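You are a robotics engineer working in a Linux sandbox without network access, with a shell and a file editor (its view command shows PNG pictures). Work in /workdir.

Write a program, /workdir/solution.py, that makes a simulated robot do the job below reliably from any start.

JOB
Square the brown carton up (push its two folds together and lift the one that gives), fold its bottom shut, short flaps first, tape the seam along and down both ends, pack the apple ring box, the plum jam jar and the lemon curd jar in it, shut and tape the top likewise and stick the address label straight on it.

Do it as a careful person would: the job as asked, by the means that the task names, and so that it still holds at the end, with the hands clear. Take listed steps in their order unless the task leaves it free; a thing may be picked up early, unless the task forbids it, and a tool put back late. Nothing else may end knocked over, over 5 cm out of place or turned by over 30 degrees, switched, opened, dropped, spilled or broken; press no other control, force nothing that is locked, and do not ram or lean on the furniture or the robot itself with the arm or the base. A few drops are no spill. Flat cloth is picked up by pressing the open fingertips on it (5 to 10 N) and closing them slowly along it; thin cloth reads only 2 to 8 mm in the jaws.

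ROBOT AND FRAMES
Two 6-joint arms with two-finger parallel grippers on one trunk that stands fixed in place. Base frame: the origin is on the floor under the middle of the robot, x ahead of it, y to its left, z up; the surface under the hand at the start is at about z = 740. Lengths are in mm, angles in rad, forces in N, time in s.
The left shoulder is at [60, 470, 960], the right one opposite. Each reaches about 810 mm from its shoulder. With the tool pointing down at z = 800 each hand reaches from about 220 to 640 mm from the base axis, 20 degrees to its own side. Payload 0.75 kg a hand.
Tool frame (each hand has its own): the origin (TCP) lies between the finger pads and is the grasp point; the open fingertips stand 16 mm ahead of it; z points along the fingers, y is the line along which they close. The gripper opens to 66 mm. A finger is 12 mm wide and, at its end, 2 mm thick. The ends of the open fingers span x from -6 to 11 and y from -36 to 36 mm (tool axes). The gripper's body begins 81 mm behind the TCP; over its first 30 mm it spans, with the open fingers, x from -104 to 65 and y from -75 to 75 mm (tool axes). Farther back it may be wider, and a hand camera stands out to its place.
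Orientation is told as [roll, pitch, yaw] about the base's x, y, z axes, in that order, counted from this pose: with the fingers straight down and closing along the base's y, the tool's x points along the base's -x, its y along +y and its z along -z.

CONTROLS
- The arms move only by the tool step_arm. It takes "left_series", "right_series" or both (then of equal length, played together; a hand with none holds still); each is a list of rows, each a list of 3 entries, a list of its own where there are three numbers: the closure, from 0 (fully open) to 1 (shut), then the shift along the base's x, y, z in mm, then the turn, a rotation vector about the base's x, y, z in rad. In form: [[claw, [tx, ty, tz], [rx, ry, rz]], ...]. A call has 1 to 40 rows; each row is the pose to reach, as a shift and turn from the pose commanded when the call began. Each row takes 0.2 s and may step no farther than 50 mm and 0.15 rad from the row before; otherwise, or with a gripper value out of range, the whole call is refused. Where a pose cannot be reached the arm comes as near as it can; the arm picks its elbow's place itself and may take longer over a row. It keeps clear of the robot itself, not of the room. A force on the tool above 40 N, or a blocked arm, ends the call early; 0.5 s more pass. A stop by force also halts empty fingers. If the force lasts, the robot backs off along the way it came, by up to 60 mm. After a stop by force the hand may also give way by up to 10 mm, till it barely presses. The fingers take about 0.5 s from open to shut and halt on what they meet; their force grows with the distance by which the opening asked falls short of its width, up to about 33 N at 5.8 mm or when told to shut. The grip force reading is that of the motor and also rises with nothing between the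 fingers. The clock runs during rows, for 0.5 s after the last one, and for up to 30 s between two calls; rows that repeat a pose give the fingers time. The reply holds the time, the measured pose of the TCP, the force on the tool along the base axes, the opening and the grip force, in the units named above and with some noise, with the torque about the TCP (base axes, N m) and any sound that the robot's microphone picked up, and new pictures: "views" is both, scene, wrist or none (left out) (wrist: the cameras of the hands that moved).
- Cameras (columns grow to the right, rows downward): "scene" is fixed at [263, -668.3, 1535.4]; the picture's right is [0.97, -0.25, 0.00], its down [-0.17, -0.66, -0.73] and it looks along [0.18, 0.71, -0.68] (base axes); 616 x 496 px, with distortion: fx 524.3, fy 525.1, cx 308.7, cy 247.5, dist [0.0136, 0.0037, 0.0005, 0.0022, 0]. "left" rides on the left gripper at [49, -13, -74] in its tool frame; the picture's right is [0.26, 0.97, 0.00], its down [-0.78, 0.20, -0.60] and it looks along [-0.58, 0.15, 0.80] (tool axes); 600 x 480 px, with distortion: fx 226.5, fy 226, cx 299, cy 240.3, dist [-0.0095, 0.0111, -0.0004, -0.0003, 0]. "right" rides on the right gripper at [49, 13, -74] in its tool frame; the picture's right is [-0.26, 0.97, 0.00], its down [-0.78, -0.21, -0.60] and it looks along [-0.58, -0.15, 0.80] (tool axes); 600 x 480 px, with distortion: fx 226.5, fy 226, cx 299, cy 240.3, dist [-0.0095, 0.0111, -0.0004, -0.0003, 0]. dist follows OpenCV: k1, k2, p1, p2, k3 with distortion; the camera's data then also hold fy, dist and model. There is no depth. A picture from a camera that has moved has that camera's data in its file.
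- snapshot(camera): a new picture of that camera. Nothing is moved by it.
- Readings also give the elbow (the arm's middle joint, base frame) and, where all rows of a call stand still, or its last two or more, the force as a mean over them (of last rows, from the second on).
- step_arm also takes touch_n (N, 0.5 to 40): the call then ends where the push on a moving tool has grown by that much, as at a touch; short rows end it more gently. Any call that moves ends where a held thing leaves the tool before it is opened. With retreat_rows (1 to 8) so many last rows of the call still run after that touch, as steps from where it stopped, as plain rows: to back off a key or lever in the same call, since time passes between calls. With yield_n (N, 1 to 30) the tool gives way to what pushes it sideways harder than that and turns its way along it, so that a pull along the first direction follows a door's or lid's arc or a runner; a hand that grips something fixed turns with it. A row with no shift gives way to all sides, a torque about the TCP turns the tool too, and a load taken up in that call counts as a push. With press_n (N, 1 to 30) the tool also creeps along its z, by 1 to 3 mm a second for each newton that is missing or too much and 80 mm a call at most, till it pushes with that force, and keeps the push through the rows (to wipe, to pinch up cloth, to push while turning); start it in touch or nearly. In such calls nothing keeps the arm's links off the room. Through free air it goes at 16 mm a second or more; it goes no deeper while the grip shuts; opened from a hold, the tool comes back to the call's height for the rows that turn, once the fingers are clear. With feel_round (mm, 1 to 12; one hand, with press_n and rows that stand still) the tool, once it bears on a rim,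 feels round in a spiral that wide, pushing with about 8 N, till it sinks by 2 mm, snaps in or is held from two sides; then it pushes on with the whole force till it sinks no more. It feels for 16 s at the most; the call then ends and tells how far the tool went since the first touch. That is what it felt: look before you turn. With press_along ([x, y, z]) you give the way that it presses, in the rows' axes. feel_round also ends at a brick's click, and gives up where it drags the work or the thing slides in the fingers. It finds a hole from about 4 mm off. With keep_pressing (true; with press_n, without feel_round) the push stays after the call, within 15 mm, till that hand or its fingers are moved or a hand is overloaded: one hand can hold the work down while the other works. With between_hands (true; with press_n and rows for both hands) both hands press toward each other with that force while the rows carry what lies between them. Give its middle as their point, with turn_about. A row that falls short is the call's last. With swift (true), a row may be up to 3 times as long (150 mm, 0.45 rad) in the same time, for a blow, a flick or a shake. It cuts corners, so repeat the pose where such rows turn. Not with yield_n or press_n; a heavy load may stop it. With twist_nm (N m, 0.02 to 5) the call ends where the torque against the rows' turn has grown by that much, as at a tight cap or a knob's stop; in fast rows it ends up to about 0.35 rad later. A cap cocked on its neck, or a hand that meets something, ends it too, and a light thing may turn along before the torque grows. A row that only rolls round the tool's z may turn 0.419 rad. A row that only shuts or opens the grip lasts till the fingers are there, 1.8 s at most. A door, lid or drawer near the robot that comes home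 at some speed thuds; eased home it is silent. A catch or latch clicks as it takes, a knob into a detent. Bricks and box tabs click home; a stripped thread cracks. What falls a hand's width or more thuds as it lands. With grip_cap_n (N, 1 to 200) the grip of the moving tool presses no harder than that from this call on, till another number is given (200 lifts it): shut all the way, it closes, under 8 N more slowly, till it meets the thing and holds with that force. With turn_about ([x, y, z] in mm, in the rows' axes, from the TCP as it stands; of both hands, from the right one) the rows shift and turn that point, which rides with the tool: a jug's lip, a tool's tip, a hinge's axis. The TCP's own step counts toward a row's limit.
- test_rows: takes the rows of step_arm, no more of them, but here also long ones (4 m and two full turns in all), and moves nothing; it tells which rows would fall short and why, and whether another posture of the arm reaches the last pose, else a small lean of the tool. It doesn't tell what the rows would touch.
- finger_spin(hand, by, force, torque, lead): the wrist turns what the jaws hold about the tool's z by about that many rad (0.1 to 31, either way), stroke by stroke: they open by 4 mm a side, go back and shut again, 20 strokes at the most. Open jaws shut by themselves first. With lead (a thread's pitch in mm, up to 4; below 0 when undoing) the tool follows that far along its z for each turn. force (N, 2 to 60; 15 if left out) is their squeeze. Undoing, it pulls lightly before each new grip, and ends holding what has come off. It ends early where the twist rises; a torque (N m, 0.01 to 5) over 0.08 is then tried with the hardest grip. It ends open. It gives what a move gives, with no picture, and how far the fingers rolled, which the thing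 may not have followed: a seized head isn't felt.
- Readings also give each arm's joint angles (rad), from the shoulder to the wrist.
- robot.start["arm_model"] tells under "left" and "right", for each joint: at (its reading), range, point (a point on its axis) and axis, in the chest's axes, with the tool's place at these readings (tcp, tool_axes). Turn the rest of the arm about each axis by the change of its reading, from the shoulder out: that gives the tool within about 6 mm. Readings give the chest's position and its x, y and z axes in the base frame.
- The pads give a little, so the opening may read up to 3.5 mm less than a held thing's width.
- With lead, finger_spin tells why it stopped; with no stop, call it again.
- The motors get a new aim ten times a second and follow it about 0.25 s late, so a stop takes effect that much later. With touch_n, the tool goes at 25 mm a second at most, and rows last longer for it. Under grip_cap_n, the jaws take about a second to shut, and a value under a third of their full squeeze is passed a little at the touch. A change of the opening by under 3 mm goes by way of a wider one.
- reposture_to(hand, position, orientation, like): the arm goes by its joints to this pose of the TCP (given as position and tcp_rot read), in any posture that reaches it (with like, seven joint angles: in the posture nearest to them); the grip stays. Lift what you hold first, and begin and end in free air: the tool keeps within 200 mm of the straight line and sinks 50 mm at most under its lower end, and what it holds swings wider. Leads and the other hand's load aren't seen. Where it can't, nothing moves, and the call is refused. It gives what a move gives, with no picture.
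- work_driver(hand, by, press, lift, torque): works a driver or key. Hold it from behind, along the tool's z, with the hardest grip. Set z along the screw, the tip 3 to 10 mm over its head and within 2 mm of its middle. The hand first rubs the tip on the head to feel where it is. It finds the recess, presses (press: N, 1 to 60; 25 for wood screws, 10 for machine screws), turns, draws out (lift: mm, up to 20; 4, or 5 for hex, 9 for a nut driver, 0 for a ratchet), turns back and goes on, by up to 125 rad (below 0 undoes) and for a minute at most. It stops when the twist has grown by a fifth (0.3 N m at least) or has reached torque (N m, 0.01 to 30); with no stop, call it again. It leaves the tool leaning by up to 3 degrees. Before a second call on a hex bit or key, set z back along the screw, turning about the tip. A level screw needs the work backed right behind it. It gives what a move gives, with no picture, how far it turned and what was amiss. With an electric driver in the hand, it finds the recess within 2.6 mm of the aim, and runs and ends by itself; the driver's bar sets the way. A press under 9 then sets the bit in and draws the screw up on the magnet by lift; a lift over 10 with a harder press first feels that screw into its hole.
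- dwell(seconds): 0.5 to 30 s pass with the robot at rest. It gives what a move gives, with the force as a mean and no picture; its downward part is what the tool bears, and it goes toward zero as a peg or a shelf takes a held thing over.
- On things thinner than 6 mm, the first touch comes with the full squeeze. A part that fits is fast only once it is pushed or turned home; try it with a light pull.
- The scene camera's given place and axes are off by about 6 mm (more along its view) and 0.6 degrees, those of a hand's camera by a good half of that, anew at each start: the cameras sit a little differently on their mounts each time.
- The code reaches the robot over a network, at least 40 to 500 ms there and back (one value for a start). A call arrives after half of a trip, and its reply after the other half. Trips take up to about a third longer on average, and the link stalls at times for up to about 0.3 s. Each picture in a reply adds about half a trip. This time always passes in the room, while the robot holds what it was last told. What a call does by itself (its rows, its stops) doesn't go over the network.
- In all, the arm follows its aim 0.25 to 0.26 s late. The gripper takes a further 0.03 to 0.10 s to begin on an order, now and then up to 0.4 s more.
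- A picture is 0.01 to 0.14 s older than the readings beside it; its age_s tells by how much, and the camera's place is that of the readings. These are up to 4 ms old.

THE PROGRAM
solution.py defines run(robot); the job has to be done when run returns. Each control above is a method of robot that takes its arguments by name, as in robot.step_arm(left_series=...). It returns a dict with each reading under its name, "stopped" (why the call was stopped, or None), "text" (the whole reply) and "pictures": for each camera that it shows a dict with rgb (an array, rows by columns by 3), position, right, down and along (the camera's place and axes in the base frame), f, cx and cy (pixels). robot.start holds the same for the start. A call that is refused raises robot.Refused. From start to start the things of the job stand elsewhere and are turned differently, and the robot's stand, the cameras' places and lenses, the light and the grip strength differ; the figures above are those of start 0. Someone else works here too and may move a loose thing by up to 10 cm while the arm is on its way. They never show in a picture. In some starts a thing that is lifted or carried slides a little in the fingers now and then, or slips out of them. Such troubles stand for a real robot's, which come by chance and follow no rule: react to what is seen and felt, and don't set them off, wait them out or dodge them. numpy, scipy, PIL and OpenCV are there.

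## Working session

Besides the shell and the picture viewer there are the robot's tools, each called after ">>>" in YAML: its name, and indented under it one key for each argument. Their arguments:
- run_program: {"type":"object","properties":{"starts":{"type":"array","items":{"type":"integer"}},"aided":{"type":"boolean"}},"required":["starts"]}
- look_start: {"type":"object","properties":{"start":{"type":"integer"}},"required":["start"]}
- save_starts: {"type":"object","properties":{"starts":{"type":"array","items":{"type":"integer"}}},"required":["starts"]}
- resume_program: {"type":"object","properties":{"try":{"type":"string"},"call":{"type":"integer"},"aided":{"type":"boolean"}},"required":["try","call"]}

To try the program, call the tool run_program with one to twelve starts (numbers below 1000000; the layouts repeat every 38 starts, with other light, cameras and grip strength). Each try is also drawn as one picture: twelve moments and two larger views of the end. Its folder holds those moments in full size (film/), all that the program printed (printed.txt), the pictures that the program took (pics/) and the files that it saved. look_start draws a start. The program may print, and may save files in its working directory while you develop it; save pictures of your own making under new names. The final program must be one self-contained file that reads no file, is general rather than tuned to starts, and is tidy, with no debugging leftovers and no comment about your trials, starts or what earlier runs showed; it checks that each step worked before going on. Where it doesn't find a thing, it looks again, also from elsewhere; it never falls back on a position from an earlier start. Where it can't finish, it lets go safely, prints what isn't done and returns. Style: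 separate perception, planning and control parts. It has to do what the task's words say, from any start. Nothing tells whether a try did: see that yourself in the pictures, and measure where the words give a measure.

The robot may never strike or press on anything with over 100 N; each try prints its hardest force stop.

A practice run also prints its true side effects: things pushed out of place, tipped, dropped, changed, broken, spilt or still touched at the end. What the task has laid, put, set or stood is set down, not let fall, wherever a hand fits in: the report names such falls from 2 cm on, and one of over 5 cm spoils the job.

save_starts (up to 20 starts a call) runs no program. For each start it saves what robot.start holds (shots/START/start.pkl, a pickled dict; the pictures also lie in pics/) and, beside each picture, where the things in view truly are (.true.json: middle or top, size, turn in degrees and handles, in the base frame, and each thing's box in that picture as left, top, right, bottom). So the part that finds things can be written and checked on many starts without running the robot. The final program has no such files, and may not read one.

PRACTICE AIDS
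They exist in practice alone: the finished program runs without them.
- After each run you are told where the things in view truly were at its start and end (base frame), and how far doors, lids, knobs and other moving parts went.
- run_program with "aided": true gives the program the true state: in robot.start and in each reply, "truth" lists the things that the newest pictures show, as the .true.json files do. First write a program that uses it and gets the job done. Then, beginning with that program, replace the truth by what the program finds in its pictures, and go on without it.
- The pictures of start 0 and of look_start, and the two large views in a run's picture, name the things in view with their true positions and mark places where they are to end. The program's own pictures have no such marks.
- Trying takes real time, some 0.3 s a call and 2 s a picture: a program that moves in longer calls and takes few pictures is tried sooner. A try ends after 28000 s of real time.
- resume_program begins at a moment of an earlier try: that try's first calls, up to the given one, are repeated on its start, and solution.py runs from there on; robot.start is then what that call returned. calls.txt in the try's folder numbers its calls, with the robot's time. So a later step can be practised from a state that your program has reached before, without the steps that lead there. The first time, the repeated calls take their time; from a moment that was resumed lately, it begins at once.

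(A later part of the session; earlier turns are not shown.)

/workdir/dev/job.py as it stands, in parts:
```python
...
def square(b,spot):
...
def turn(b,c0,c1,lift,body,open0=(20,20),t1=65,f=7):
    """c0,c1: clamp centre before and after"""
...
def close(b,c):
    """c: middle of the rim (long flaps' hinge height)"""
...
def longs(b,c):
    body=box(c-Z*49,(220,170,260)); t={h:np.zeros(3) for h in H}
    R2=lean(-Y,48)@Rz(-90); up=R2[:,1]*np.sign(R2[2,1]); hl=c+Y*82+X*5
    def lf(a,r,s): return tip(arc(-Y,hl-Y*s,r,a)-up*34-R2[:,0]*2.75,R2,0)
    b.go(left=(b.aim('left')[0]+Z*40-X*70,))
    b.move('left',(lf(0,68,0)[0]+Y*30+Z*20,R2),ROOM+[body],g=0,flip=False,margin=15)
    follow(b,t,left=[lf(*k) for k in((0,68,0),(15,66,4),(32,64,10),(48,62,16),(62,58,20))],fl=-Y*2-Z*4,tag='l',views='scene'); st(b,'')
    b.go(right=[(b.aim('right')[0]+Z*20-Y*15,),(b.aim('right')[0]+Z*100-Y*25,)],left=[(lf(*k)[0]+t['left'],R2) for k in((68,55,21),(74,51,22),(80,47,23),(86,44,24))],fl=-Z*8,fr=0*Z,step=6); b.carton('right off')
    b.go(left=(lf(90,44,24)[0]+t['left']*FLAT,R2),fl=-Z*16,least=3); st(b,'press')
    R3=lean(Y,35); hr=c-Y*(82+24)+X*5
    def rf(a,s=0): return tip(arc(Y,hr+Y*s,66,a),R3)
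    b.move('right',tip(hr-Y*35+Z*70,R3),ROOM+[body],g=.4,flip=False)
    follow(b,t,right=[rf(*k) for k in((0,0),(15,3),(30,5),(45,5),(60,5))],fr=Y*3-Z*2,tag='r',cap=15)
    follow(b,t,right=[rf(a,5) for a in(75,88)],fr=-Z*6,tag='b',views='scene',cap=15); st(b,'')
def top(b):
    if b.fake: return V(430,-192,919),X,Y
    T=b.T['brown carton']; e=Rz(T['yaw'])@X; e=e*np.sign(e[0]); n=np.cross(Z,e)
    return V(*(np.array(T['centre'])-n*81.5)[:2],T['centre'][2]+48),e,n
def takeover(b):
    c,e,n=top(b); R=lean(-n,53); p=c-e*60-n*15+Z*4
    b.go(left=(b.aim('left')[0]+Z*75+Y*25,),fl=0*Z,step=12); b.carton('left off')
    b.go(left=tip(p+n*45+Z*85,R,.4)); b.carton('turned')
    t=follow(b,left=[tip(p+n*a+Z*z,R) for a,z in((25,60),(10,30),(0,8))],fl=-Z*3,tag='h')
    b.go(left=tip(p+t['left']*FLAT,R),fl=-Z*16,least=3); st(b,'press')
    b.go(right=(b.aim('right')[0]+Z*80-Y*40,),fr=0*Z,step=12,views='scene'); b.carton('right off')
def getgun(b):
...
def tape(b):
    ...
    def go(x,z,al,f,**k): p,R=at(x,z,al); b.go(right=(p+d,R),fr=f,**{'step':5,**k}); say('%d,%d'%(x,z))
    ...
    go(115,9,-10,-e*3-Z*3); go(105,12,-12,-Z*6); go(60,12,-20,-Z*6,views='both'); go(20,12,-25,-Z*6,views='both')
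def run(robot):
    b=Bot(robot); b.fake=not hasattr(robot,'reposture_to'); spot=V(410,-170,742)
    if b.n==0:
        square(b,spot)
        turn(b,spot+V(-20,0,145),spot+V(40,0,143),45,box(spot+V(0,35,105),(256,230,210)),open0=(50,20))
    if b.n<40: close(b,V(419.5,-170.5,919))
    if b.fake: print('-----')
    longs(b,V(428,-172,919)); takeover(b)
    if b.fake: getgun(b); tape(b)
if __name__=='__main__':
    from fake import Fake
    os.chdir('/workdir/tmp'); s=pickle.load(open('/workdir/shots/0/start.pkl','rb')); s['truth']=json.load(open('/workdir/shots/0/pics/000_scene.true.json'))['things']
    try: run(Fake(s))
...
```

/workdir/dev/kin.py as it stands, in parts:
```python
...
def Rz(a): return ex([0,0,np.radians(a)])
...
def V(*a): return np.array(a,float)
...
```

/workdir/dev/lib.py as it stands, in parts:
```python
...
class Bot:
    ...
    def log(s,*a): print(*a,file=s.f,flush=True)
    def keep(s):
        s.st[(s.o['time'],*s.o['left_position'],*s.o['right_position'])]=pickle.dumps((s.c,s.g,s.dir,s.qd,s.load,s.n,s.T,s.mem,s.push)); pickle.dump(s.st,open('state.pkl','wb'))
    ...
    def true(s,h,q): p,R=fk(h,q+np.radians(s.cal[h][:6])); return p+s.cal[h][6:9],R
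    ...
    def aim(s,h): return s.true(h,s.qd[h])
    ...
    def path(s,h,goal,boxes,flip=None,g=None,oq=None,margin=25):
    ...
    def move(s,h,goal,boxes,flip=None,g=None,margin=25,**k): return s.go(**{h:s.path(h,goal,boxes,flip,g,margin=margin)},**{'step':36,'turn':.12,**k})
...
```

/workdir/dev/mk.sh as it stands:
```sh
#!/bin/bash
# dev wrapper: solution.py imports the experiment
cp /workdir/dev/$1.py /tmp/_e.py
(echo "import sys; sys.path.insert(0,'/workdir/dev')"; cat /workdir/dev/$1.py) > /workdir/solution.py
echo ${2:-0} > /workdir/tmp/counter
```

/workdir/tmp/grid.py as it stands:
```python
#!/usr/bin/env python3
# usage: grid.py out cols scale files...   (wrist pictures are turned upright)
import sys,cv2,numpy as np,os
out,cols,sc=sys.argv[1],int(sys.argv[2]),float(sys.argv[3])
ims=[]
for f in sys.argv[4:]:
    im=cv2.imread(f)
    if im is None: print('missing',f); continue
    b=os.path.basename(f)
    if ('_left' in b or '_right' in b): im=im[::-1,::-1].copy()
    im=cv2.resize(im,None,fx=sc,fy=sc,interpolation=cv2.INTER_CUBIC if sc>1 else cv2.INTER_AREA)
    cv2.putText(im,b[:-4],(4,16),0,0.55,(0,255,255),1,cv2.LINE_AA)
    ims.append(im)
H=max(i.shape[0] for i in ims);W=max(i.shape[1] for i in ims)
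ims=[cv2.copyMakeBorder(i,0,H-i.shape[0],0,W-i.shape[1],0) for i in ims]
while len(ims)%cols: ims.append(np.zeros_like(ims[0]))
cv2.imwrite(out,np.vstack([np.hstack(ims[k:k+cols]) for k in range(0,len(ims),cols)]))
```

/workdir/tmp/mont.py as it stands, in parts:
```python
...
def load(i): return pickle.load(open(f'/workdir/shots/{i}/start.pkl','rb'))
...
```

```bash
cd /workdir; R=$(tmp/L); cat $R/log.txt; python3 tmp/grid.py tmp/a.png 3 0.8 $(ls $R/pics/*.png | tail -3)
```

```text
state from 036_start0/state.pkl 43 0.0
   route left 3 [42. 34. 65. 43. 53. 24.] clr [31.]
    l l e[6 3 3] t[5 2 2] C [431, -90, 871] 175 90 fb=3 lb=97 lW=88 rb=97 rW=88
    l l e[-2 -2  1] t[3 1 3] C [439, -96, 871] 173 90 bt=4 fb=12 lb=97 lW=88 rb=97 rW=88
    l l e[-5 -3 -3] t[-1 -2  1] C [445, -105, 871] 171 90 bt=6 fb=24 lb=97 lW=88 rb=97 rW=88
    l l e[-4 -2 -5] t[-4 -3 -4] C [447, -109, 871] 171 90 bt=7 fb=41 lb=96 lW=88 rb=97 rW=88
    l l e[ -9  -2 -18] t[-11  -5 -18] C [452, -118, 871] 171 90 bt=8 fb=41 lb=96 lW=88 rb=97 rW=88
#50  L [ 445. -135.  942.] [-5. 13. 12.] R [ 430. -191.  909.] [-1. -7.  2.] th 87.6 [452.0, -118.0, 871.0] 171.0 90
    right off C [451, -119, 871] 171 90 bt~8 fb=73 lb=89 lW=88 rb=88 rW=88
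#52 press L [ 440. -131.  904.] [1. 2. 7.] R [ 418. -201. 1011.] [ 2.  1. -2.] th 88.0 [450.0, -115.0, 871.0] 170.0 90
   route right 3 [  5.   6. 101.  37.  73. -96.] clr [55.]
    r r e[ 2 -2  4] t[ 1 -1  3] C [449, -115, 871] 171 90 bb=4 bt~8 fb=83 lb=90 lW=88 rb=89 rW=88
    r r e[-3  7  2] t[-1  4  5] C [449, -113, 871] 171 90 bb=13 bt~8 fb=85 lb=90 lW=88 rb=89 rW=88
    r r e[-5  5  0] t[-4  8  5] C [449, -111, 871] 171 89 bb=28 bt~8 fb=87 lb=90 lW=88 rb=89 rW=88
    r r e[-3  2 -2] t[-7 10  4] C [449, -111, 871] 171 89 bb=44 bt~8 fb=88 lb=90 lW=88 rb=90 rW=88
    r r e[-2  1 -2] t[-9 11  2] C [449, -111, 871] 171 89 bb=59 bt~8 fb=88 lb=90 lW=88 rb=90 rW=88
    b r e[-1  1  2] t[-10  12   3] C [449, -111, 871] 171 90 bb=78 fb=86 ft=2 lb=90 lW=88 rb=89 rW=88
    b r e[ 0  0 -1] t[-9 12  2] C [449, -111, 871] 171 90 bb=90 fb=86 ft=3 lb=90 lW=88 rb=90 rW=88
#60  L [ 440. -128.  899.] [-1.  8.  8.] R [ 433. -207.  927.] [ 3. -6. 12.] th 87.6 [449.0, -111.0, 871.0] 171.0 90
    left off C [445, -105, 871] 172 90 bb=90 fb=51 ft=4 lb=90 lW=88 rb=90 rW=88
    turned C [445, -105, 871] 172 90 bb=90 fb=51 ft=4 lb=90 lW=88 rb=90 rW=88
```

View /workdir/tmp/a.png

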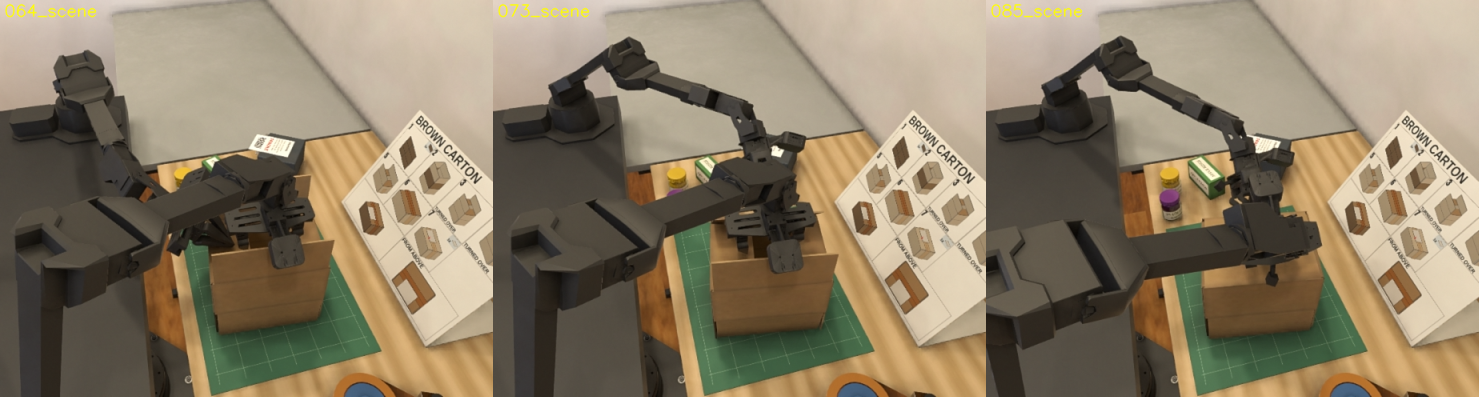

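```bash
cd /workdir; cat tmp/lay.py; python3 tmp/lay.py; ls -la tmp/*.png
```

```text
import sys; sys.path.insert(0,'/workdir/dev')
from vis import *
import pickle
ims=[]
for n in range(38):
    T={}
    for f in glob.glob(f'shots/{n}/pics/*.true.json'):
        for t in json.load(open(f))['things']: T[t['name']]=t
    c=loadpic(f'shots/{n}/pics/000_scene'); res=5
    im=c.ortho(180,860,-720,480,742,res).copy()
    def px(p): return np.array([(480-p[1])/res,(860-p[0])/res])
    for k,t in T.items():
        if 'size' in t and 'centre' in t:
            R=Rz(t['yaw']); s=np.array(t['size'])/2; P=[px(np.array(t['centre'])+R@V(a*s[0],b*s[1],0)) for a,b in((1,1),(1,-1),(-1,-1),(-1,1))]
            cv2.polylines(im,[np.round(P).astype(np.int32)],True,(255,0,0) if 'gun' in k else (0,0,255),1)
    cv2.drawMarker(im,tuple(px((400,-150)).astype(int)),(255,255,255),0,8)
    cv2.putText(im,str(n),(2,12),0,.45,(255,255,0)); ims.append(im)
ims+=[ims[0]*0]*2
save('tmp/a.png',np.vstack([np.hstack(ims[k:k+5]) for k in range(0,40,5)]))
-rw-r--r-- 1 agent agent 1875113 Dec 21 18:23 tmp/a.png
-rw-r--r-- 1 agent agent  645442 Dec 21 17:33 tmp/b.png
-rw-r--r-- 1 agent agent 3334023 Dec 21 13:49 tmp/m0.png
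-rw-r--r-- 1 agent agent 3352444 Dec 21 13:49 tmp/m1.png
-rw-r--r-- 1 agent agent 3318107 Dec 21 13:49 tmp/m2.png
-rw-r--r-- 1 agent agent  558286 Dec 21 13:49 tmp/m3.png
-rw-r--r-- 1 agent agent 1651214 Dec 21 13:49 tmp/r0.png
-rw-r--r-- 1 agent agent 1845501 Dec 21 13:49 tmp/s0.png
```

View /workdir/tmp/a.png

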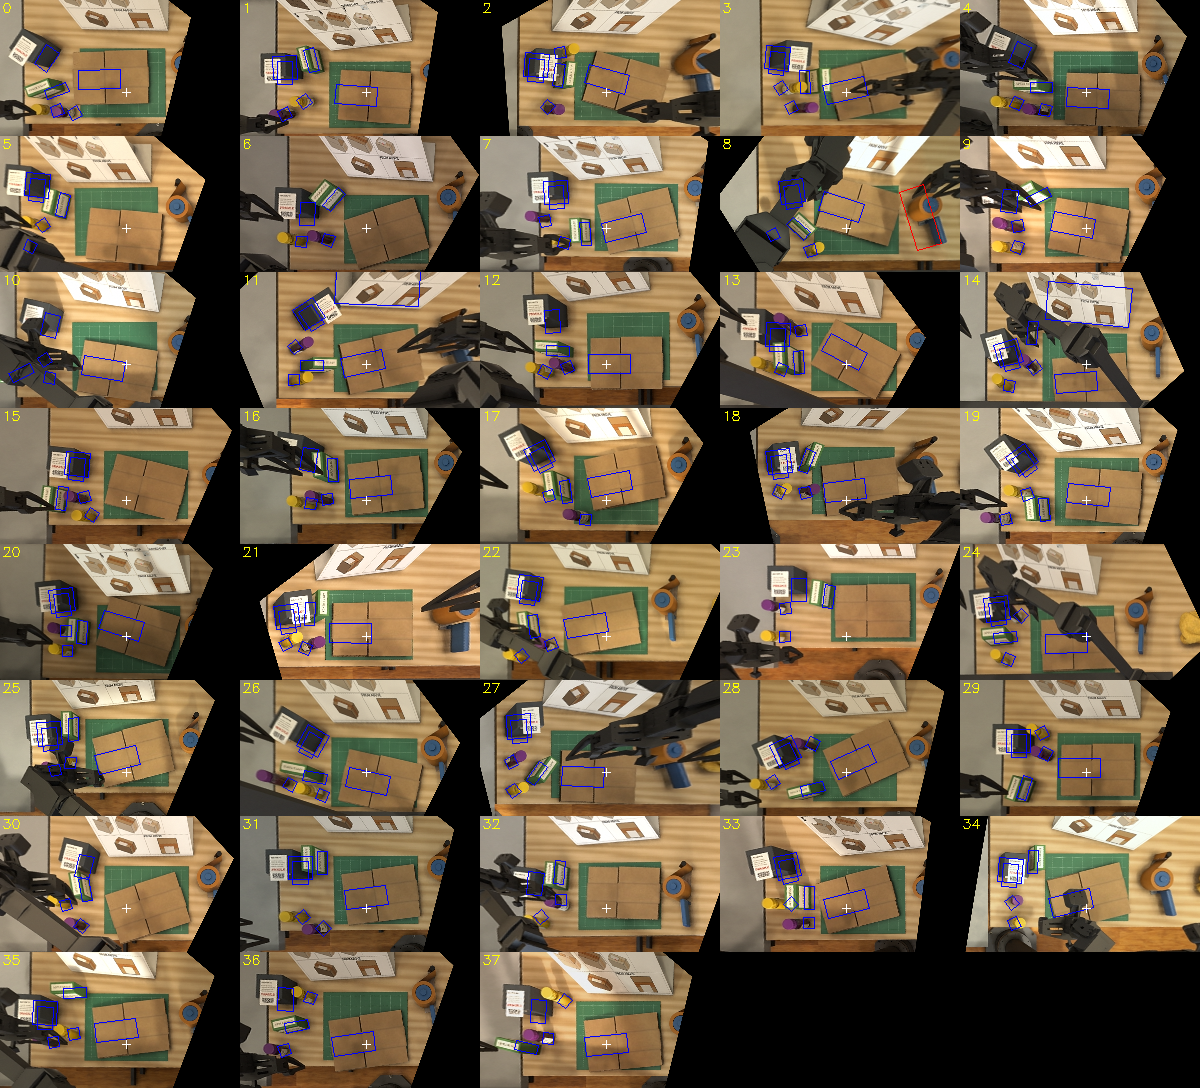

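```bash
cd /workdir; cat > tmp/free.py <<'E'
import sys; sys.path.insert(0,'/workdir/dev')
from vis import *
for n in range(38):
    T={}
    for f in glob.glob(f'shots/{n}/pics/*.true.json'):
        for t in json.load(open(f))['things']: T[t['name']]=t
    P=[]
    for k,t in T.items():
        if k in('apple ring box','plum jam jar','lemon curd jar','address label'):
            R=Rz(t['yaw']); s=np.array(t['size'])/2
            if 'label' in k: s=V(60,62,0)
            if 'jar' in k: P+=[np.array(t['centre'])+Rz(a)@V(27,0,0) for a in range(0,360,20)]
            else: P+=[np.array(t['centre'])+R@V(a*s[0],b*s[1],0) for a in np.linspace(-1,1,9) for b in np.linspace(-1,1,9)]
    P=np.array(P); c=T['brown carton']
    def ymax(x): m=np.abs(P[:,0]-x)<135; return P[m,1].min()-83
    g=T.get('blue tape gun',{})
    print(n,'ymax',int(ymax(390)),'front',[int(x) for x in c['centre'][:2]],int(c['yaw']),'gun',g.get('centre',[0,0])[:2],g.get('yaw'),'lab',T.get('address label',{}).get('centre',[0,0])[:2],T.get('address label',{}).get('yaw'),[[int(x) for x in T[k]['centre'][:2]] for k in('apple ring box','plum jam jar','lemon curd jar') if k in T],int(T['apple ring box']['yaw']))
E
python3 tmp/free.py
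```

```text
0 ymax 0 front [465, -14] -89 gun [0, 0] None lab [569.0, 248.0] -124.0 [[408, 199], [296, 109], [309, 197]] 111
1 ymax 3 front [386, -99] -94 gun [0, 0] None lab [497.0, 257.0] -89.0 [[561, 125], [293, 258], [355, 160]] 14
2 ymax -23 front [467, -153] -106 gun [0, 0] None lab [511.0, 201.0] -94.0 [[487, 88], [327, 144], [599, 82]] -7
3 ymax -52 front [410, -145] -77 gun [0, 0] None lab [546.0, 197.0] -96.0 [[453, 57], [325, 125], [421, 177]] 2
4 ymax -65 front [372, -158] -92 gun [0, 0] None lab [587.0, 181.0] -113.0 [[427, 75], [311, 55], [345, 197]] -90Traceback (most recent call last):
  File "/workdir/tmp/free.py", line 14, in <module>
    P=np.array(P); c=T['brown carton']
                     ~^^^^^^^^^^^^^^^^
KeyError: 'brown carton'
```

```bash
cd /workdir; sed -i "s/c=T\['brown carton'\]/c=T.get('brown carton',dict(centre=[0,0],yaw=0))/; s/^    print(n,'ymax'.*/    print(n,int(ymax(390)),[int(x) for x in c['centre'][:2]],int(c['yaw']),end=' | ')/" tmp/free.py; python3 tmp/free.py
```

```text
0 0 [465, -14] -89 | 1 3 [386, -99] -94 | 2 -23 [467, -153] -106 | 3 -52 [410, -145] -77 | 4 -65 [372, -158] -92 | 5 56 [0, 0] 0 | 6 -81 [0, 0] 0 | 7 -156 [403, -236] -76 | 8 -81 [507, -126] -107 | 9 18 [418, -84] -101 | 10 101 [379, -35] -100 | 11 -17 [404, -132] -78 | 12 -63 [404, -164] -90 | 13 -22 [463, -142] -119 | 14 0 [310, -99] -86 | 15 -86 [0, 0] 0 | 16 -91 [467, -172] -85 | 17 -154 [483, -169] -79 | 18 -54 [449, -143] -84 | 19 -51 [428, -159] -95 | 20 -37 [453, -125] -107 | 21 25 [417, -70] -91 | 22 16 [455, -49] -80 | 23 48 [0, 0] 0 | 24 66 [364, -50] -89 | 25 20 [463, -105] -76 | 26 -40 [354, -156] -102 | 27 60 [379, -32] -92 | 28 -126 [453, -186] -66 | 29 -55 [422, -117] -90 | 30 -63 [0, 0] 0 | 31 -44 [455, -149] -83 | 32 -31 [0, 0] 0 | 33 -74 [422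, -150] -76 | 34 93 [427, -73] -76 | 35 2 [472, -98] -83 | 36 52 [404, -86] -82 | 37 31 [398, -149] -84 | 
```

```bash
cd /workdir; python3 - <<'E'
s=open('dev/job.py').read()
i=s.index("def run(robot)"); j=s.index("if __name__")
new='''def run(robot):
    b=Bot(robot); b.fake=not hasattr(robot,'reposture_to'); spot=V(395,-115,742)
    def stage(n,f):
        if b.mem.get('stage',0)<n: b.log('== stage',n,'after call',b.n); b.mem['stage']=n-1; f(); b.mem['stage']=n; b.keep()
    stage(1,lambda:square(b,spot))
    stage(2,lambda:turn(b,spot+V(-20,0,145),spot+V(40,0,143),45,box(spot+V(0,35,105),(256,230,210)),open0=(50,20)))
    stage(3,lambda:close(b,top(b)[0]))
    stage(4,lambda:longs(b,top(b)[0]))
    stage(5,lambda:takeover(b))
    stage(6,lambda:getgun(b))
    stage(7,lambda:tape(b))
'''
s=s[:i]+new+s[j:]
s=s.replace("V(430,-192,919),X,Y","V(410,-130,919),X,Y")
s=s.replace("    b.move('left',(lf(0,68,0)","    b.go(right=(b.aim('right')[0]-Y*14,),step=8)\n    b.move('left',(lf(0,68,0)").replace("hl=c+Y*82+X*5","hl=c+Y*82-X*8").replace("hr=c-Y*(82+24)+X*5","hr=c-Y*(82+24)+X*0")
open('dev/job.py','w').write(s)
E
python3 dev/job.py 2>&1 | tail -14; dev/mk.sh job
```

```text
!! row too long right [ 556.6 -347.6 1116.9]
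!! joint jump right [ 557. -348. 1117.] [   5.    5.  -15.    7.   -9. -340.]
   route left 3 [ 47.  29. 123. -20. -64. -81.] clr [-5.]
   route right 3 [ 11.  21. 146. -55. -82. -79.] clr [35.]
   q [ 39.  37.  82. -98. -43.  72.] [  12.   20.  111. -105.  -66.   57.]
   route left 3 [ 84.  37.  66. -58.  58.  84.] clr [31.]
   route right 3 [ 33.  45.  22.   9. 107. 126.] clr [31.]
   route left 3 [41. 24. 82. 48. 49. 16.] clr [31.]
   route right 3 [ 12.   3. 105.  37.  69. -91.] clr [55.]
   route right 1 [-14.   9. 131.  48.  21. -75.] clr [30.]
   route right 3 [ 19.  39.  34.  54.  79. 108.] clr [15.]
    #87 60,12 rol [60.  2. 11.] F [-0. -0.  0.] L [-0. -0.  0.] C [465, -14, 744] -89 0 lW=2 rW=2
    #88 20,12 rol [20.  2.  9.] F [-0. -0.  0.] L [-0. -0.  0.] C [465, -14, 744] -89 0 lW=2 rW=2
```

>>> run_program:
  starts: [0]
  aided: true

```text
start 0: the program ran to its end; ended at 216 s after 85 calls; force stops 0; side effects: pc carton back bottom is still touched; pc gun is still touched; picture: runs/038_start0/film.png
truly, at the start (base frame, mm): brown carton middle [465.0, -14.0, 744.0], turned -89.0 degrees; apple ring box middle [408.0, 199.0, 771.0], turned 111.0 degrees; brown carton inside top [422.0, -15.0, 825.0], turned -89.0 degrees; plum jam jar middle [296.0, 109.0, 775.0], turned 28.0 degrees; lemon curd jar middle [309.0, 197.0, 775.0], turned 20.0 degrees; address label middle [569.0, 248.0, 815.0], turned -124.0 degrees; brown carton left bottom flap middle [379.0, 9.0, 750.0], turned to 0.0 degrees (shut 90.0, open 0.0); brown carton front bottom flap middle [376.0, -16.0, 744.0], turned to 0.0 degrees (shut 90.0, open 0.0); brown carton back bottom flap middle [379.0, -176.0, 753.0], turned to 0.0 degrees (shut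 90.0, open 0.0); brown carton left wall middle [464.0, 11.0, 750.0], turned to 2.0 degrees (shut 90.0, open 0.0); brown carton right bottom flap middle [383.0, -201.0, 747.0], turned to -0.0 degrees (shut 90.0, open 0.0); brown carton back wall middle [467.0, -174.0, 753.0], turned to 178.0 degrees (shut 90.0, open 0.0); brown carton right wall middle [468.0, -199.0, 747.0], turned to 2.0 degrees (shut 90.0, open 0.0); brown carton left top flap middle [549.0, 13.0, 750.0], turned to 0.0 degrees (shut 90.0, open 0.0); brown carton front top flap middle [553.0, -12.0, 744.0], turned to 0.0 degrees (shut 90.0, open 0.0); brown carton back top flap middle [556.0, -172.0, 753.0], turned to 0.0 degrees (shut 90.0, open 0.0)
truly, at the end (base frame, mm): brown carton middle [415.0, -54.0, 871.0], turned 175.0 degrees; apple ring box middle [408.0, 200.0, 771.0], turned 110.0 degrees; brown carton inside top [409.0, -135.0, 913.0], turned 175.0 degrees; plum jam jar middle [296.0, 109.0, 775.0], turned 28.0 degrees; lemon curd jar middle [309.0, 197.0, 775.0], turned 20.0 degrees; address label middle [569.0, 248.0, 815.0], turned -124.0 degrees; brown carton right bottom flap middle [339.0, -131.0, 915.0], turned to 90.0 degrees (shut 90.0, open 0.0); brown carton back bottom flap middle [399.0, -176.0, 919.0], turned to 90.3 degrees (shut 90.0, open 0.0); brown carton front bottom flap middle [412.0, -94.0, 921.0], turned to 87.7 degrees (shut 90.0, open 0.0); blue tape gun middle [420.0, -139.0, 1085.0], turned 2.0 degrees; brown carton right wall middle [299.0, -127.0, 871.0], turned to 87.6 degrees (shut 90.0, open 0.0); brown carton back wall middle [396.0, -216.0, 871.0], turned to 92.4 degrees (shut 90.0, open 0.0); brown carton left bottom flap middle [472.0, -139.0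, 915.0], turned to 90.0 degrees (shut 90.0, open 0.0); brown carton right top flap middle [300.0, -127.0, 786.0], turned to 1.1 degrees (shut 90.0, open 0.0); brown carton left wall middle [512.0, -144.0, 871.0], turned to 87.6 degrees (shut 90.0, open 0.0); brown carton back top flap middle [396.0, -217.0, 782.0], turned to -0.2 degrees (shut 90.0, open 0.0)
truly, parts that move: brown carton left bottom flap turns from 90 (shut) to 0 (open) degrees: 0 at the start, 0 to 99 on the way, 90 at the end; brown carton front bottom flap turns from 90 (shut) to 0 (open) degrees: 0 at the start, -1.8 to 90.1 on the way, 87.7 at the end; brown carton back bottom flap turns from 90 (shut) to 0 (open) degrees: 0 at the start, -4.7 to 90.3 on the way, 90.3 at the end; brown carton left wall turns from 90 (shut) to 0 (open) degrees: 2 at the start, 2 to 135 on the way, 87.6 at the end; brown carton right bottom flap turns from 90 (shut) to 0 (open) degrees: -0 at the start, -0 to 104.6 on the way, 90 at the end; brown carton back wall turns from 90 (shut) to 0 (open) degrees: 178 at the start, 45 to 178 on the way, 92.4 at the end; brown carton right wall turns from 90 (shut) to 0 (open) degrees: 2 at the start, 2 to 135 on the way, 87.6 at the end; brown carton left top flap turns from 90 (shut) to 0 (open) degrees: 0 at the start, 0 to 0 on the way, 0 at the end
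```

```bash
cd /workdir; R=$(tmp/L); sed -n '/== stage 2/,$p' $R/log.txt | cut -c1-170; python3 tmp/grid.py tmp/a.png 3 0.8 $(ls $R/pics/*.png | tail -12)
```

```text
== stage 2 after call 20
   route left 3 [ 47.  29. 123. -20. -64. -81.] clr [-5.]
   route right 3 [ 11.  21. 146. -55. -82. -79.] clr [35.]
#24 near L [393. -22. 891.] [-1. 10.  4.] R [ 380. -202.  884.] [-4. -8.  7.] th 80.8 [407.0, -38.0, 849.0] -94.0 81
#25 clamped L [391. -24. 891.] [ 1. 10.  5.] R [ 382. -203.  885.] [ -2. -14.   7.] th 82.7 [406.0, -38.0, 849.0] -93.0 83
#26 turned L [435. -31. 931.] [-5. 15. -0.] R [ 437. -201.  927.] [ -4. -12.   1.] th 92.8 [405.0, -34.0, 913.0] 179.0 92
   q [ 39.  37.  82. -98. -43.  72.] [  12.   20.  111. -105.  -66.   57.]
#27 down L [437. -32. 889.] [1. 8. 4.] R [ 438. -202.  882.] [ 3. -9.  1.] th 95.7 [402.0, -36.0, 878.0] 179.0 90
#29 free L [435.  -6. 882.] [ 4. -4. -3.] R [ 435. -224.  881.] [ 4.  1. -3.] th 94.0 [401.0, -34.0, 871.0] -180.0 90
== stage 3 after call 29
   route left 3 [ 85.  34.  71. -59.  57.  87.] clr [31.]
   route right 3 [ 35.  46.  21.   9. 107. 128.] clr [31.]
    0 l e[-1  0 -2] t[-1  0 -1] r e[-1  1  5] t[-1  1  4] C [401, -34, 871] -180 90 lW=93 rW=93
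    s l e[ 0  0 -2] t[-1  0 -3] r e[1 0 2] t[0 1 5] C [409, -34, 872] -180 90 lb=10 lW=87 rb=10 rW=87
    s l e[ 4  3 -3] t[ 2  2 -5] r e[-4  3 -2] t[-3  4  4] C [411, -37, 874] 180 90 lb=18 lW=86 rb=22 rW=86
    s l e[ 4  3 -4] t[ 6  5 -9] r e[-2  1 -1] t[-5  4  3] C [411, -36, 873] 179 90 lb=31 lW=85 rb=37 rW=85
    s l e[ 1  2 -4] t[  6   6 -12] r e[ 1 -1 -3] t[-4  3  1] C [415, -35, 871] 178 90 bb=-4 ft=3 lb=44 lW=85 rb=56 rW=85
    s l e[ 0  1 -5] t[  6   7 -16] r e[ 1 -1 -1] t[-3  2  0] C [415, -35, 871] 177 90 bb=-5 ft=3 lb=53 lW=86 rb=71 rW=86
    s l e[  3   3 -14] t[  8  10 -25] r e[-2  1 -5] t[-5  3 -4] C [415, -38, 871] 177 90 bb=-5 lb=56 lW=86 rb=71 rW=86
    s r e[ -5   2 -11] t[ -9   4 -12] C [415, -38, 871] 177 90 bb=-4 bt=2 lb=64 lW=86 rb=72 rW=86
    s r e[ 3  0 15] t[-6  4 -1] C [417, -37, 871] 176 90 lb=98 lW=88 rb=104 rW=88
    s r e[5 0 7] t[-3  4  5] C [417, -37, 871] 176 90 lb=99 lW=88 rb=105 rW=88
#43  L [ 350. -104.  913.] [-1. -1.  6.] R [ 399. -124.  906.] [-4. -4.  0.] th 87.6 [417.0, -37.0, 871.0] 176.0 90
    held C [417, -36, 871] 176 90 lb=99 lW=88 rb=100 rW=88
#44  L [ 325. -100.  941.] [ 1. -7. -1.] R [ 399. -123.  906.] [-0. -1.  5.] th 87.6 [417.0, -36.0, 871.0] 176.0 90
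== stage 4 after call 44
   route left 3 [40. 22. 85. 49. 50. 15.] clr [31.]
    l l e[6 3 5] t[5 2 4] C [412, -46, 871] 177 90 bt=3 lb=98 lW=88 rb=100 rW=88
    l l e[-2 -2  1] t[3 1 5] C [416, -50, 871] 176 90 bt=3 fb=5 lb=98 lW=88 rb=100 rW=88
    l l e[-6 -4 -4] t[-1 -2  1] C [421, -55, 871] 175 90 bt=5 fb=20 lb=98 lW=88 rb=100 rW=88
    l l e[-3  0 -4] t[-4 -2 -2] C [421, -57, 871] 175 90 bt=6 fb=41 lb=98 lW=88 rb=100 rW=88
    l l e[ -4   1 -14] t[ -7  -1 -13] C [422, -65, 871] 175 90 bt=11 fb=44 ft=-5 lb=97 lW=88 rb=99 rW=88
#52  L [410. -83. 939.] [-5. 11. 11.] R [ 402. -142.  907.] [ 2. -2.  3.] th 87.6 [422.0, -65.0, 871.0] 175.0 90
    right off C [421, -63, 871] 175 90 bt~11 fb=90 ft=-2 lb=90 lW=88 rb=90 rW=88
#54 press L [408. -77. 896.] [0. 1. 7.] R [ 397. -158. 1009.] [-0.  1. -2.] th 87.6 [420.0, -60.0, 871.0] 175.0 90
   route right 3 [ 14.   4. 104.  37.  68. -89.] clr [55.]
    r r e[ 2 -2  5] t[ 1 -2  4] C [420, -60, 871] 175 90 bb=4 bt~11 fb=90 lb=90 lW=88 rb=90 rW=88
    r r e[-2  6  3] t[0 3 7] C [421, -58, 871] 175 90 bb=13 bt~11 fb=90 lb=90 lW=88 rb=90 rW=88
    r r e[-4  8  1] t[-4  9  7] C [421, -57, 871] 175 89 bb=26 bt~11 fb=90 lb=90 lW=88 rb=90 rW=88
    r r e[-3  0 -2] t[-6  9  6] C [421, -57, 871] 175 89 bb=45 bt~11 fb=90 lb=90 lW=88 rb=90 rW=88
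    r r e[-3 -1 -4] t[-9  8  2] C [421, -57, 871] 175 90 bb=57 bt~11 fb=90 lb=90 lW=88 rb=90 rW=88
    b r e[-1  0  1] t[-10   8   3] C [420, -58, 871] 175 90 bb=78 fb=90 lb=90 lW=88 rb=90 rW=88
    b r e[ 0  1 -1] t[-10   9   2] C [420, -58, 871] 175 90 bb=90 fb=90 lb=90 lW=88 rb=90 rW=88
#62  L [407. -76. 896.] [-1.  3.  6.] R [ 412. -154.  926.] [ 3. -5.  9.] th 87.6 [420.0, -58.0, 871.0] 175.0 90
== stage 5 after call 62
    left off C [416, -54, 871] 175 90 bb=90 fb=53 ft=3 lb=90 lW=88 rb=90 rW=88
    turned C [416, -54, 871] 175 90 bb=90 fb=53 ft=3 lb=90 lW=88 rb=90 rW=88
    h l e[-1  0  2] t[-1  0  2] C [416, -54, 871] 175 90 bb=90 fb=53 ft=3 lb=90 lW=88 rb=90 rW=88
    h l e[-1 -1 -1] t[-1  0  1] C [416, -54, 871] 175 90 bb=90 fb=66 ft~3 lb=90 lW=88 rb=90 rW=88
    h l e[-1  0 -2] t[-2 -1 -1] C [416, -53, 871] 175 90 bb=90 fb=80 ft~3 lb=90 lW=88 rb=90 rW=88
#68 press L [ 352. -150.  927.] [ 2. -3. 17.] R [ 408. -149.  926.] [3. 0. 8.] th 87.6 [415.0, -53.0, 871.0] 175.0 90
    right off C [415, -53, 871] 175 90 bb=90 fb=84 ft=3 lb=90 lW=88 rb=90 rW=88
== stage 6 after call 69
   route right 1 [-14.   9. 131.  48.  21. -75.] clr [30.]
#72 grip L [ 352. -150.  927.] [ 1. -1. 17.] R [ 450. -507.  749.] [-1. -0.  2.] th 87.6 [415.0, -53.0, 871.0] 175.0 90
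== stage 7 after call 74
   route right 3 [ 18.  31.  48.  54.  73. 105.] clr [15.]
    #75 over rol [142.  -1.  26.] F [-9. -2. -7.] L [ 1. -1. 16.] C [415, -53, 871] 175 90 bb=90 fb=84 ft~3 lb=90 lW=88 rb=90 rW=88
    #77 beside rol [131.  -1. -49.] F [ 4.  2. -6.] L [ 2. -1. 17.] C [415, -53, 871] 175 90 bb=90 fb=84 ft~3 lb=90 lW=88 rb=90 rW=88
    #78 120,-50 rol [117.  -0. -48.] F [ 6.  3. -5.] L [ 1. -1. 17.] C [415, -53, 871] 175 90 bb=90 fb=84 ft~3 lb=90 lW=88 rb=90 rW=88
    #79 120,-50 rol [117.   5. -48.] F [10.  2. -5.] L [ 0. -0. 17.] C [415, -53, 871] 175 90 bb=90 fb=84 ft~3 lb=90 lW=88 rb=90 rW~88
    #80 120,-25 rol [116.   6. -24.] F [ 6.  0. -8.] L [ 0.  0. 16.] C [415, -53, 871] 175 90 bb=90 fb=84 ft~3 lb=90 lW=88 rb=90 rW~88
    #81 120,-5 rol [116.   6.  -5.] F [ 3.  0. -7.] L [ 0.  0. 16.] C [415, -53, 871] 175 90 bb=90 fb=84 ft~3 lb=90 lW=88 rb=90 rW=88
    #82 115,9 rol [110.   4.   8.] F [10.  2. -2.] L [ 1.  0. 16.] C [415, -53, 871] 175 90 bb=90 fb=84 ft~3 lb=90 lW=88 rb=90 rW=88
    #83 105,12 rol [110.  -7.   5.] F [10.  3. -2.] L [ 1. -0. 16.] C [415, -53, 871] 175 90 bb=90 fb=84 ft~3 lb=90 lW=88 rb=90 rW=88
    #84 60,12 rol [57. -1. 12.] F [ 6.  3. -1.] L [ 1.  0. 17.] C [415, -53, 871] 175 90 bb=90 fb=89 ft~3 lb=90 lW=88 rb=90 rW=88
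    #85 20,12 rol [19. -3. 13.] F [ 5.  3. -1.] L [ 1. -0. 17.] C [415, -54, 871] 175 90 bb=90 fb=88 ft~3 lb=90 lW=88 rb=90 rW=88
```

View /workdir/tmp/a.png

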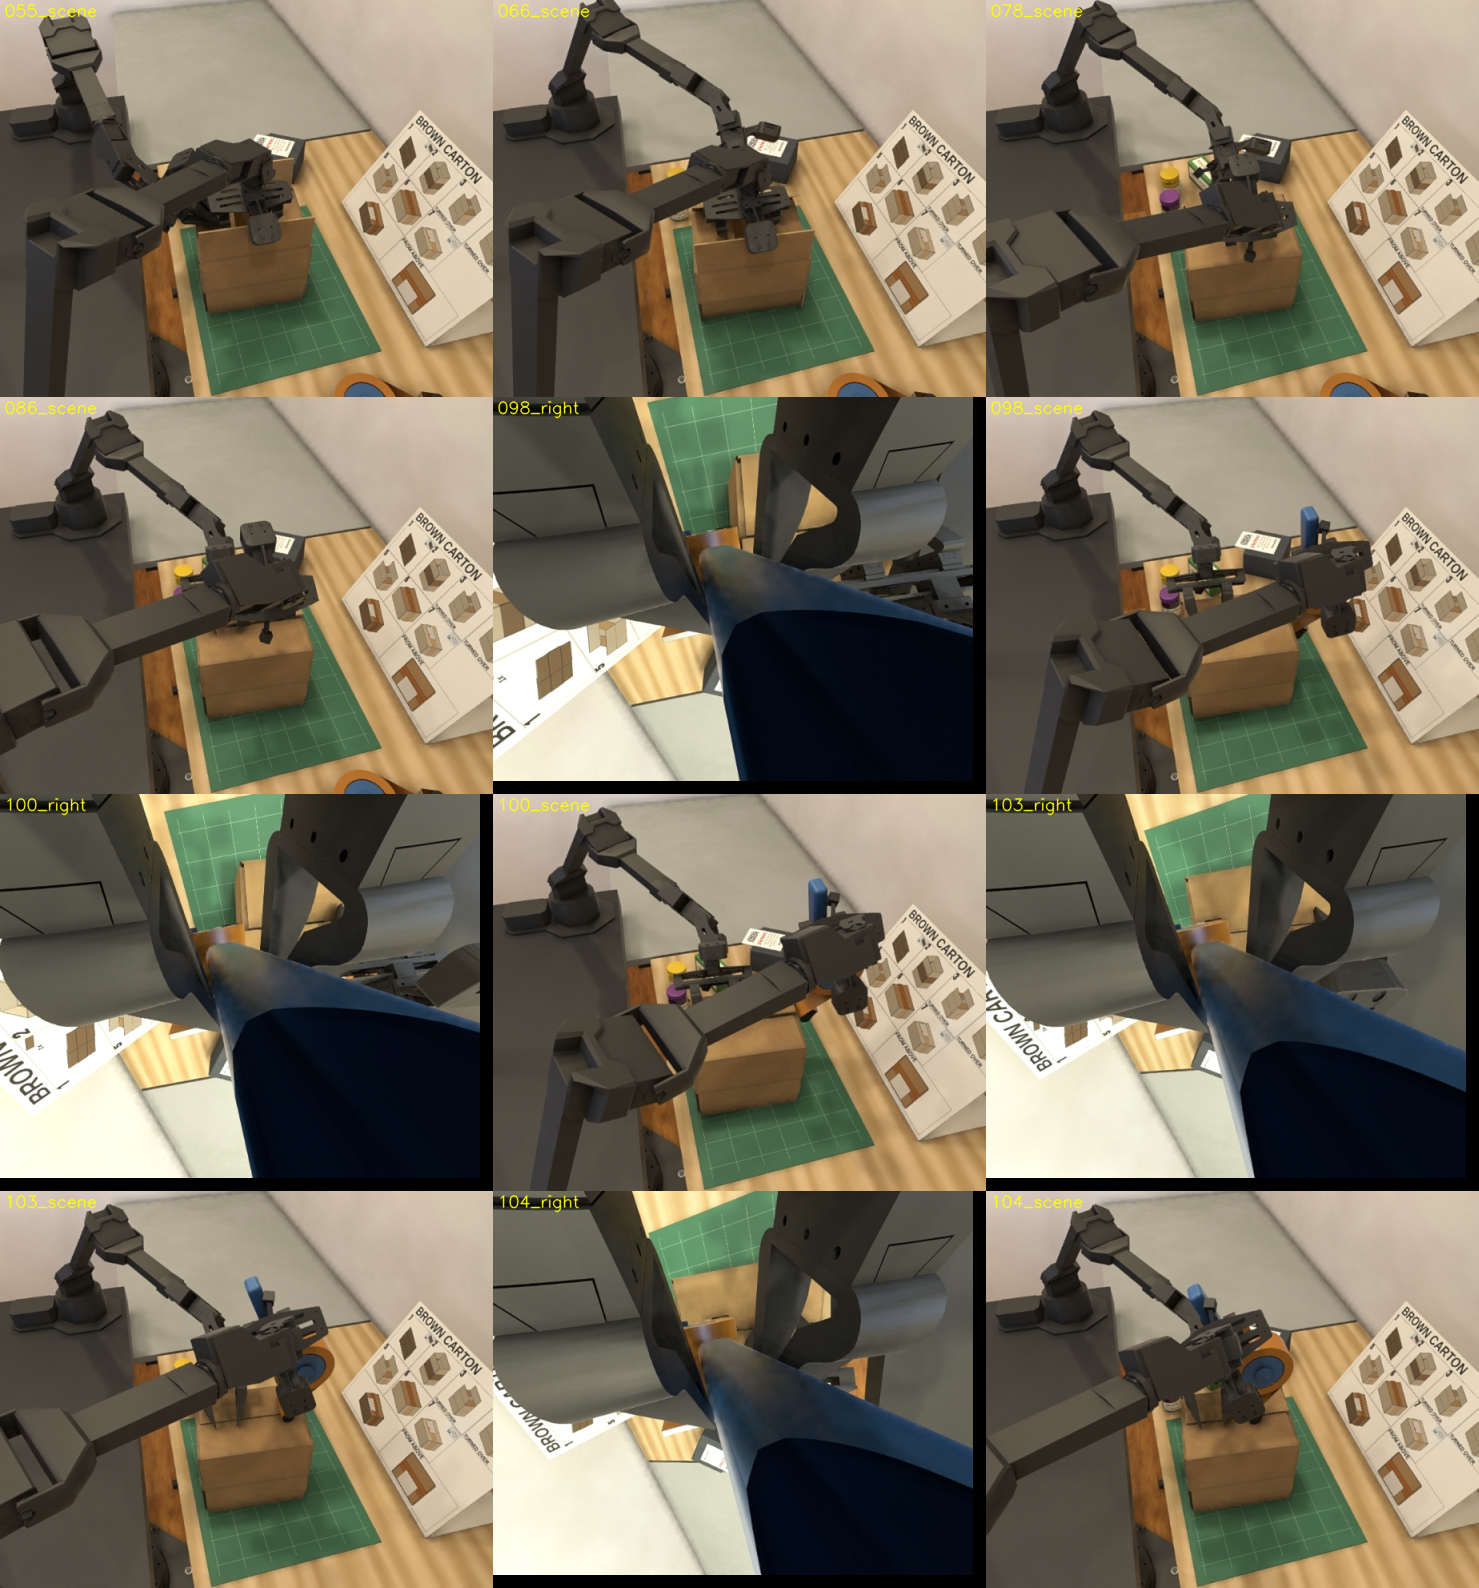

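```bash
cd /workdir; R=$(tmp/L); python3 - <<E
import cv2,numpy as np
a=cv2.imread('$R/pics/103_scene.png')[170:400,240:470]; b=cv2.imread('$R/pics/104_scene.png')[170:400,240:470]
c=cv2.imread('$R/pics/104_right.png')[::-1,::-1][40:270,160:390]; d=cv2.imread('$R/pics/103_right.png')[::-1,::-1][40:270,160:390]
cv2.imwrite('tmp/a.png',cv2.resize(np.vstack([np.hstack([a,b]),np.hstack([d,c])]),None,fx=2.5,fy=2.5,interpolation=cv2.INTER_CUBIC))
E
python3 -c "
import pickle
h=pickle.load(open('$R/hist.pkl','rb'))
print(h[-1]['text'][:1500])
print([t['name'] for t in h[-1]['truth']])
print([t for t in h[-1]['truth'] if 'tape' in t['name']])"
```

```text
time: 215.8
left_position: [355.1, -136.8, 934.4]
left_tcp_rot: [0.021, -0.923, -1.721]
left_wrist_force: [0.7, -0.3, 16.9]
left_moment: [-0.14, -0.05, 0.05]
left_finger_gap: 39.8
left_grasp_force: 0.0
left_joint angles: [0.96, 0.799, 0.0, 1.011, 0.874, 0.771, -1.227]
left_elbow: [205.9, 259.4, 1125.6]
right_position: [380.1, -129.0, 1119.5]
right_tcp_rot: [0.675, 0.902, -1.091]
right_wrist_force: [5.0, 2.8, -0.6]
right_moment: [0.06, 0.15, 0.08]
right_finger_gap: 21.7
right_grasp_force: 33.3
right_joint angles: [0.581, -0.122, 0.0, 1.857, 0.983, 0.717, 1.468]
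right_elbow: [78.4, -457.8, 1265.0]
right joints allow a turn about the tool's z of: [1.571, -4.538]
chest position: [-0.2, 0.2, 960.0]
chest axes: [[1.0, 0.0, 0.0002], [0.0, 1.0, -0.0001], [-0.0002, 0.0001, 1.0]]
['brown carton', 'apple ring box', 'brown carton inside', 'plum jam jar', 'lemon curd jar', 'address label', 'brown carton right bottom flap', 'brown carton back bottom flap', 'brown carton front bottom flap', 'blue tape gun', 'brown carton right wall', 'brown carton back wall', 'brown carton left bottom flap', 'brown carton right top flap', 'brown carton left wall', 'brown carton back top flap']
[{'name': 'blue tape gun', 'centre': [420.0, -139.0, 1085.0], 'size': [307.0, 125.0, 58.0], 'yaw': 2.0, 'tilt': 92, 'foot_top_z': [919.0, 1252.0], 'handles': [[364.0, -140.0, 1162.0]]}]
```

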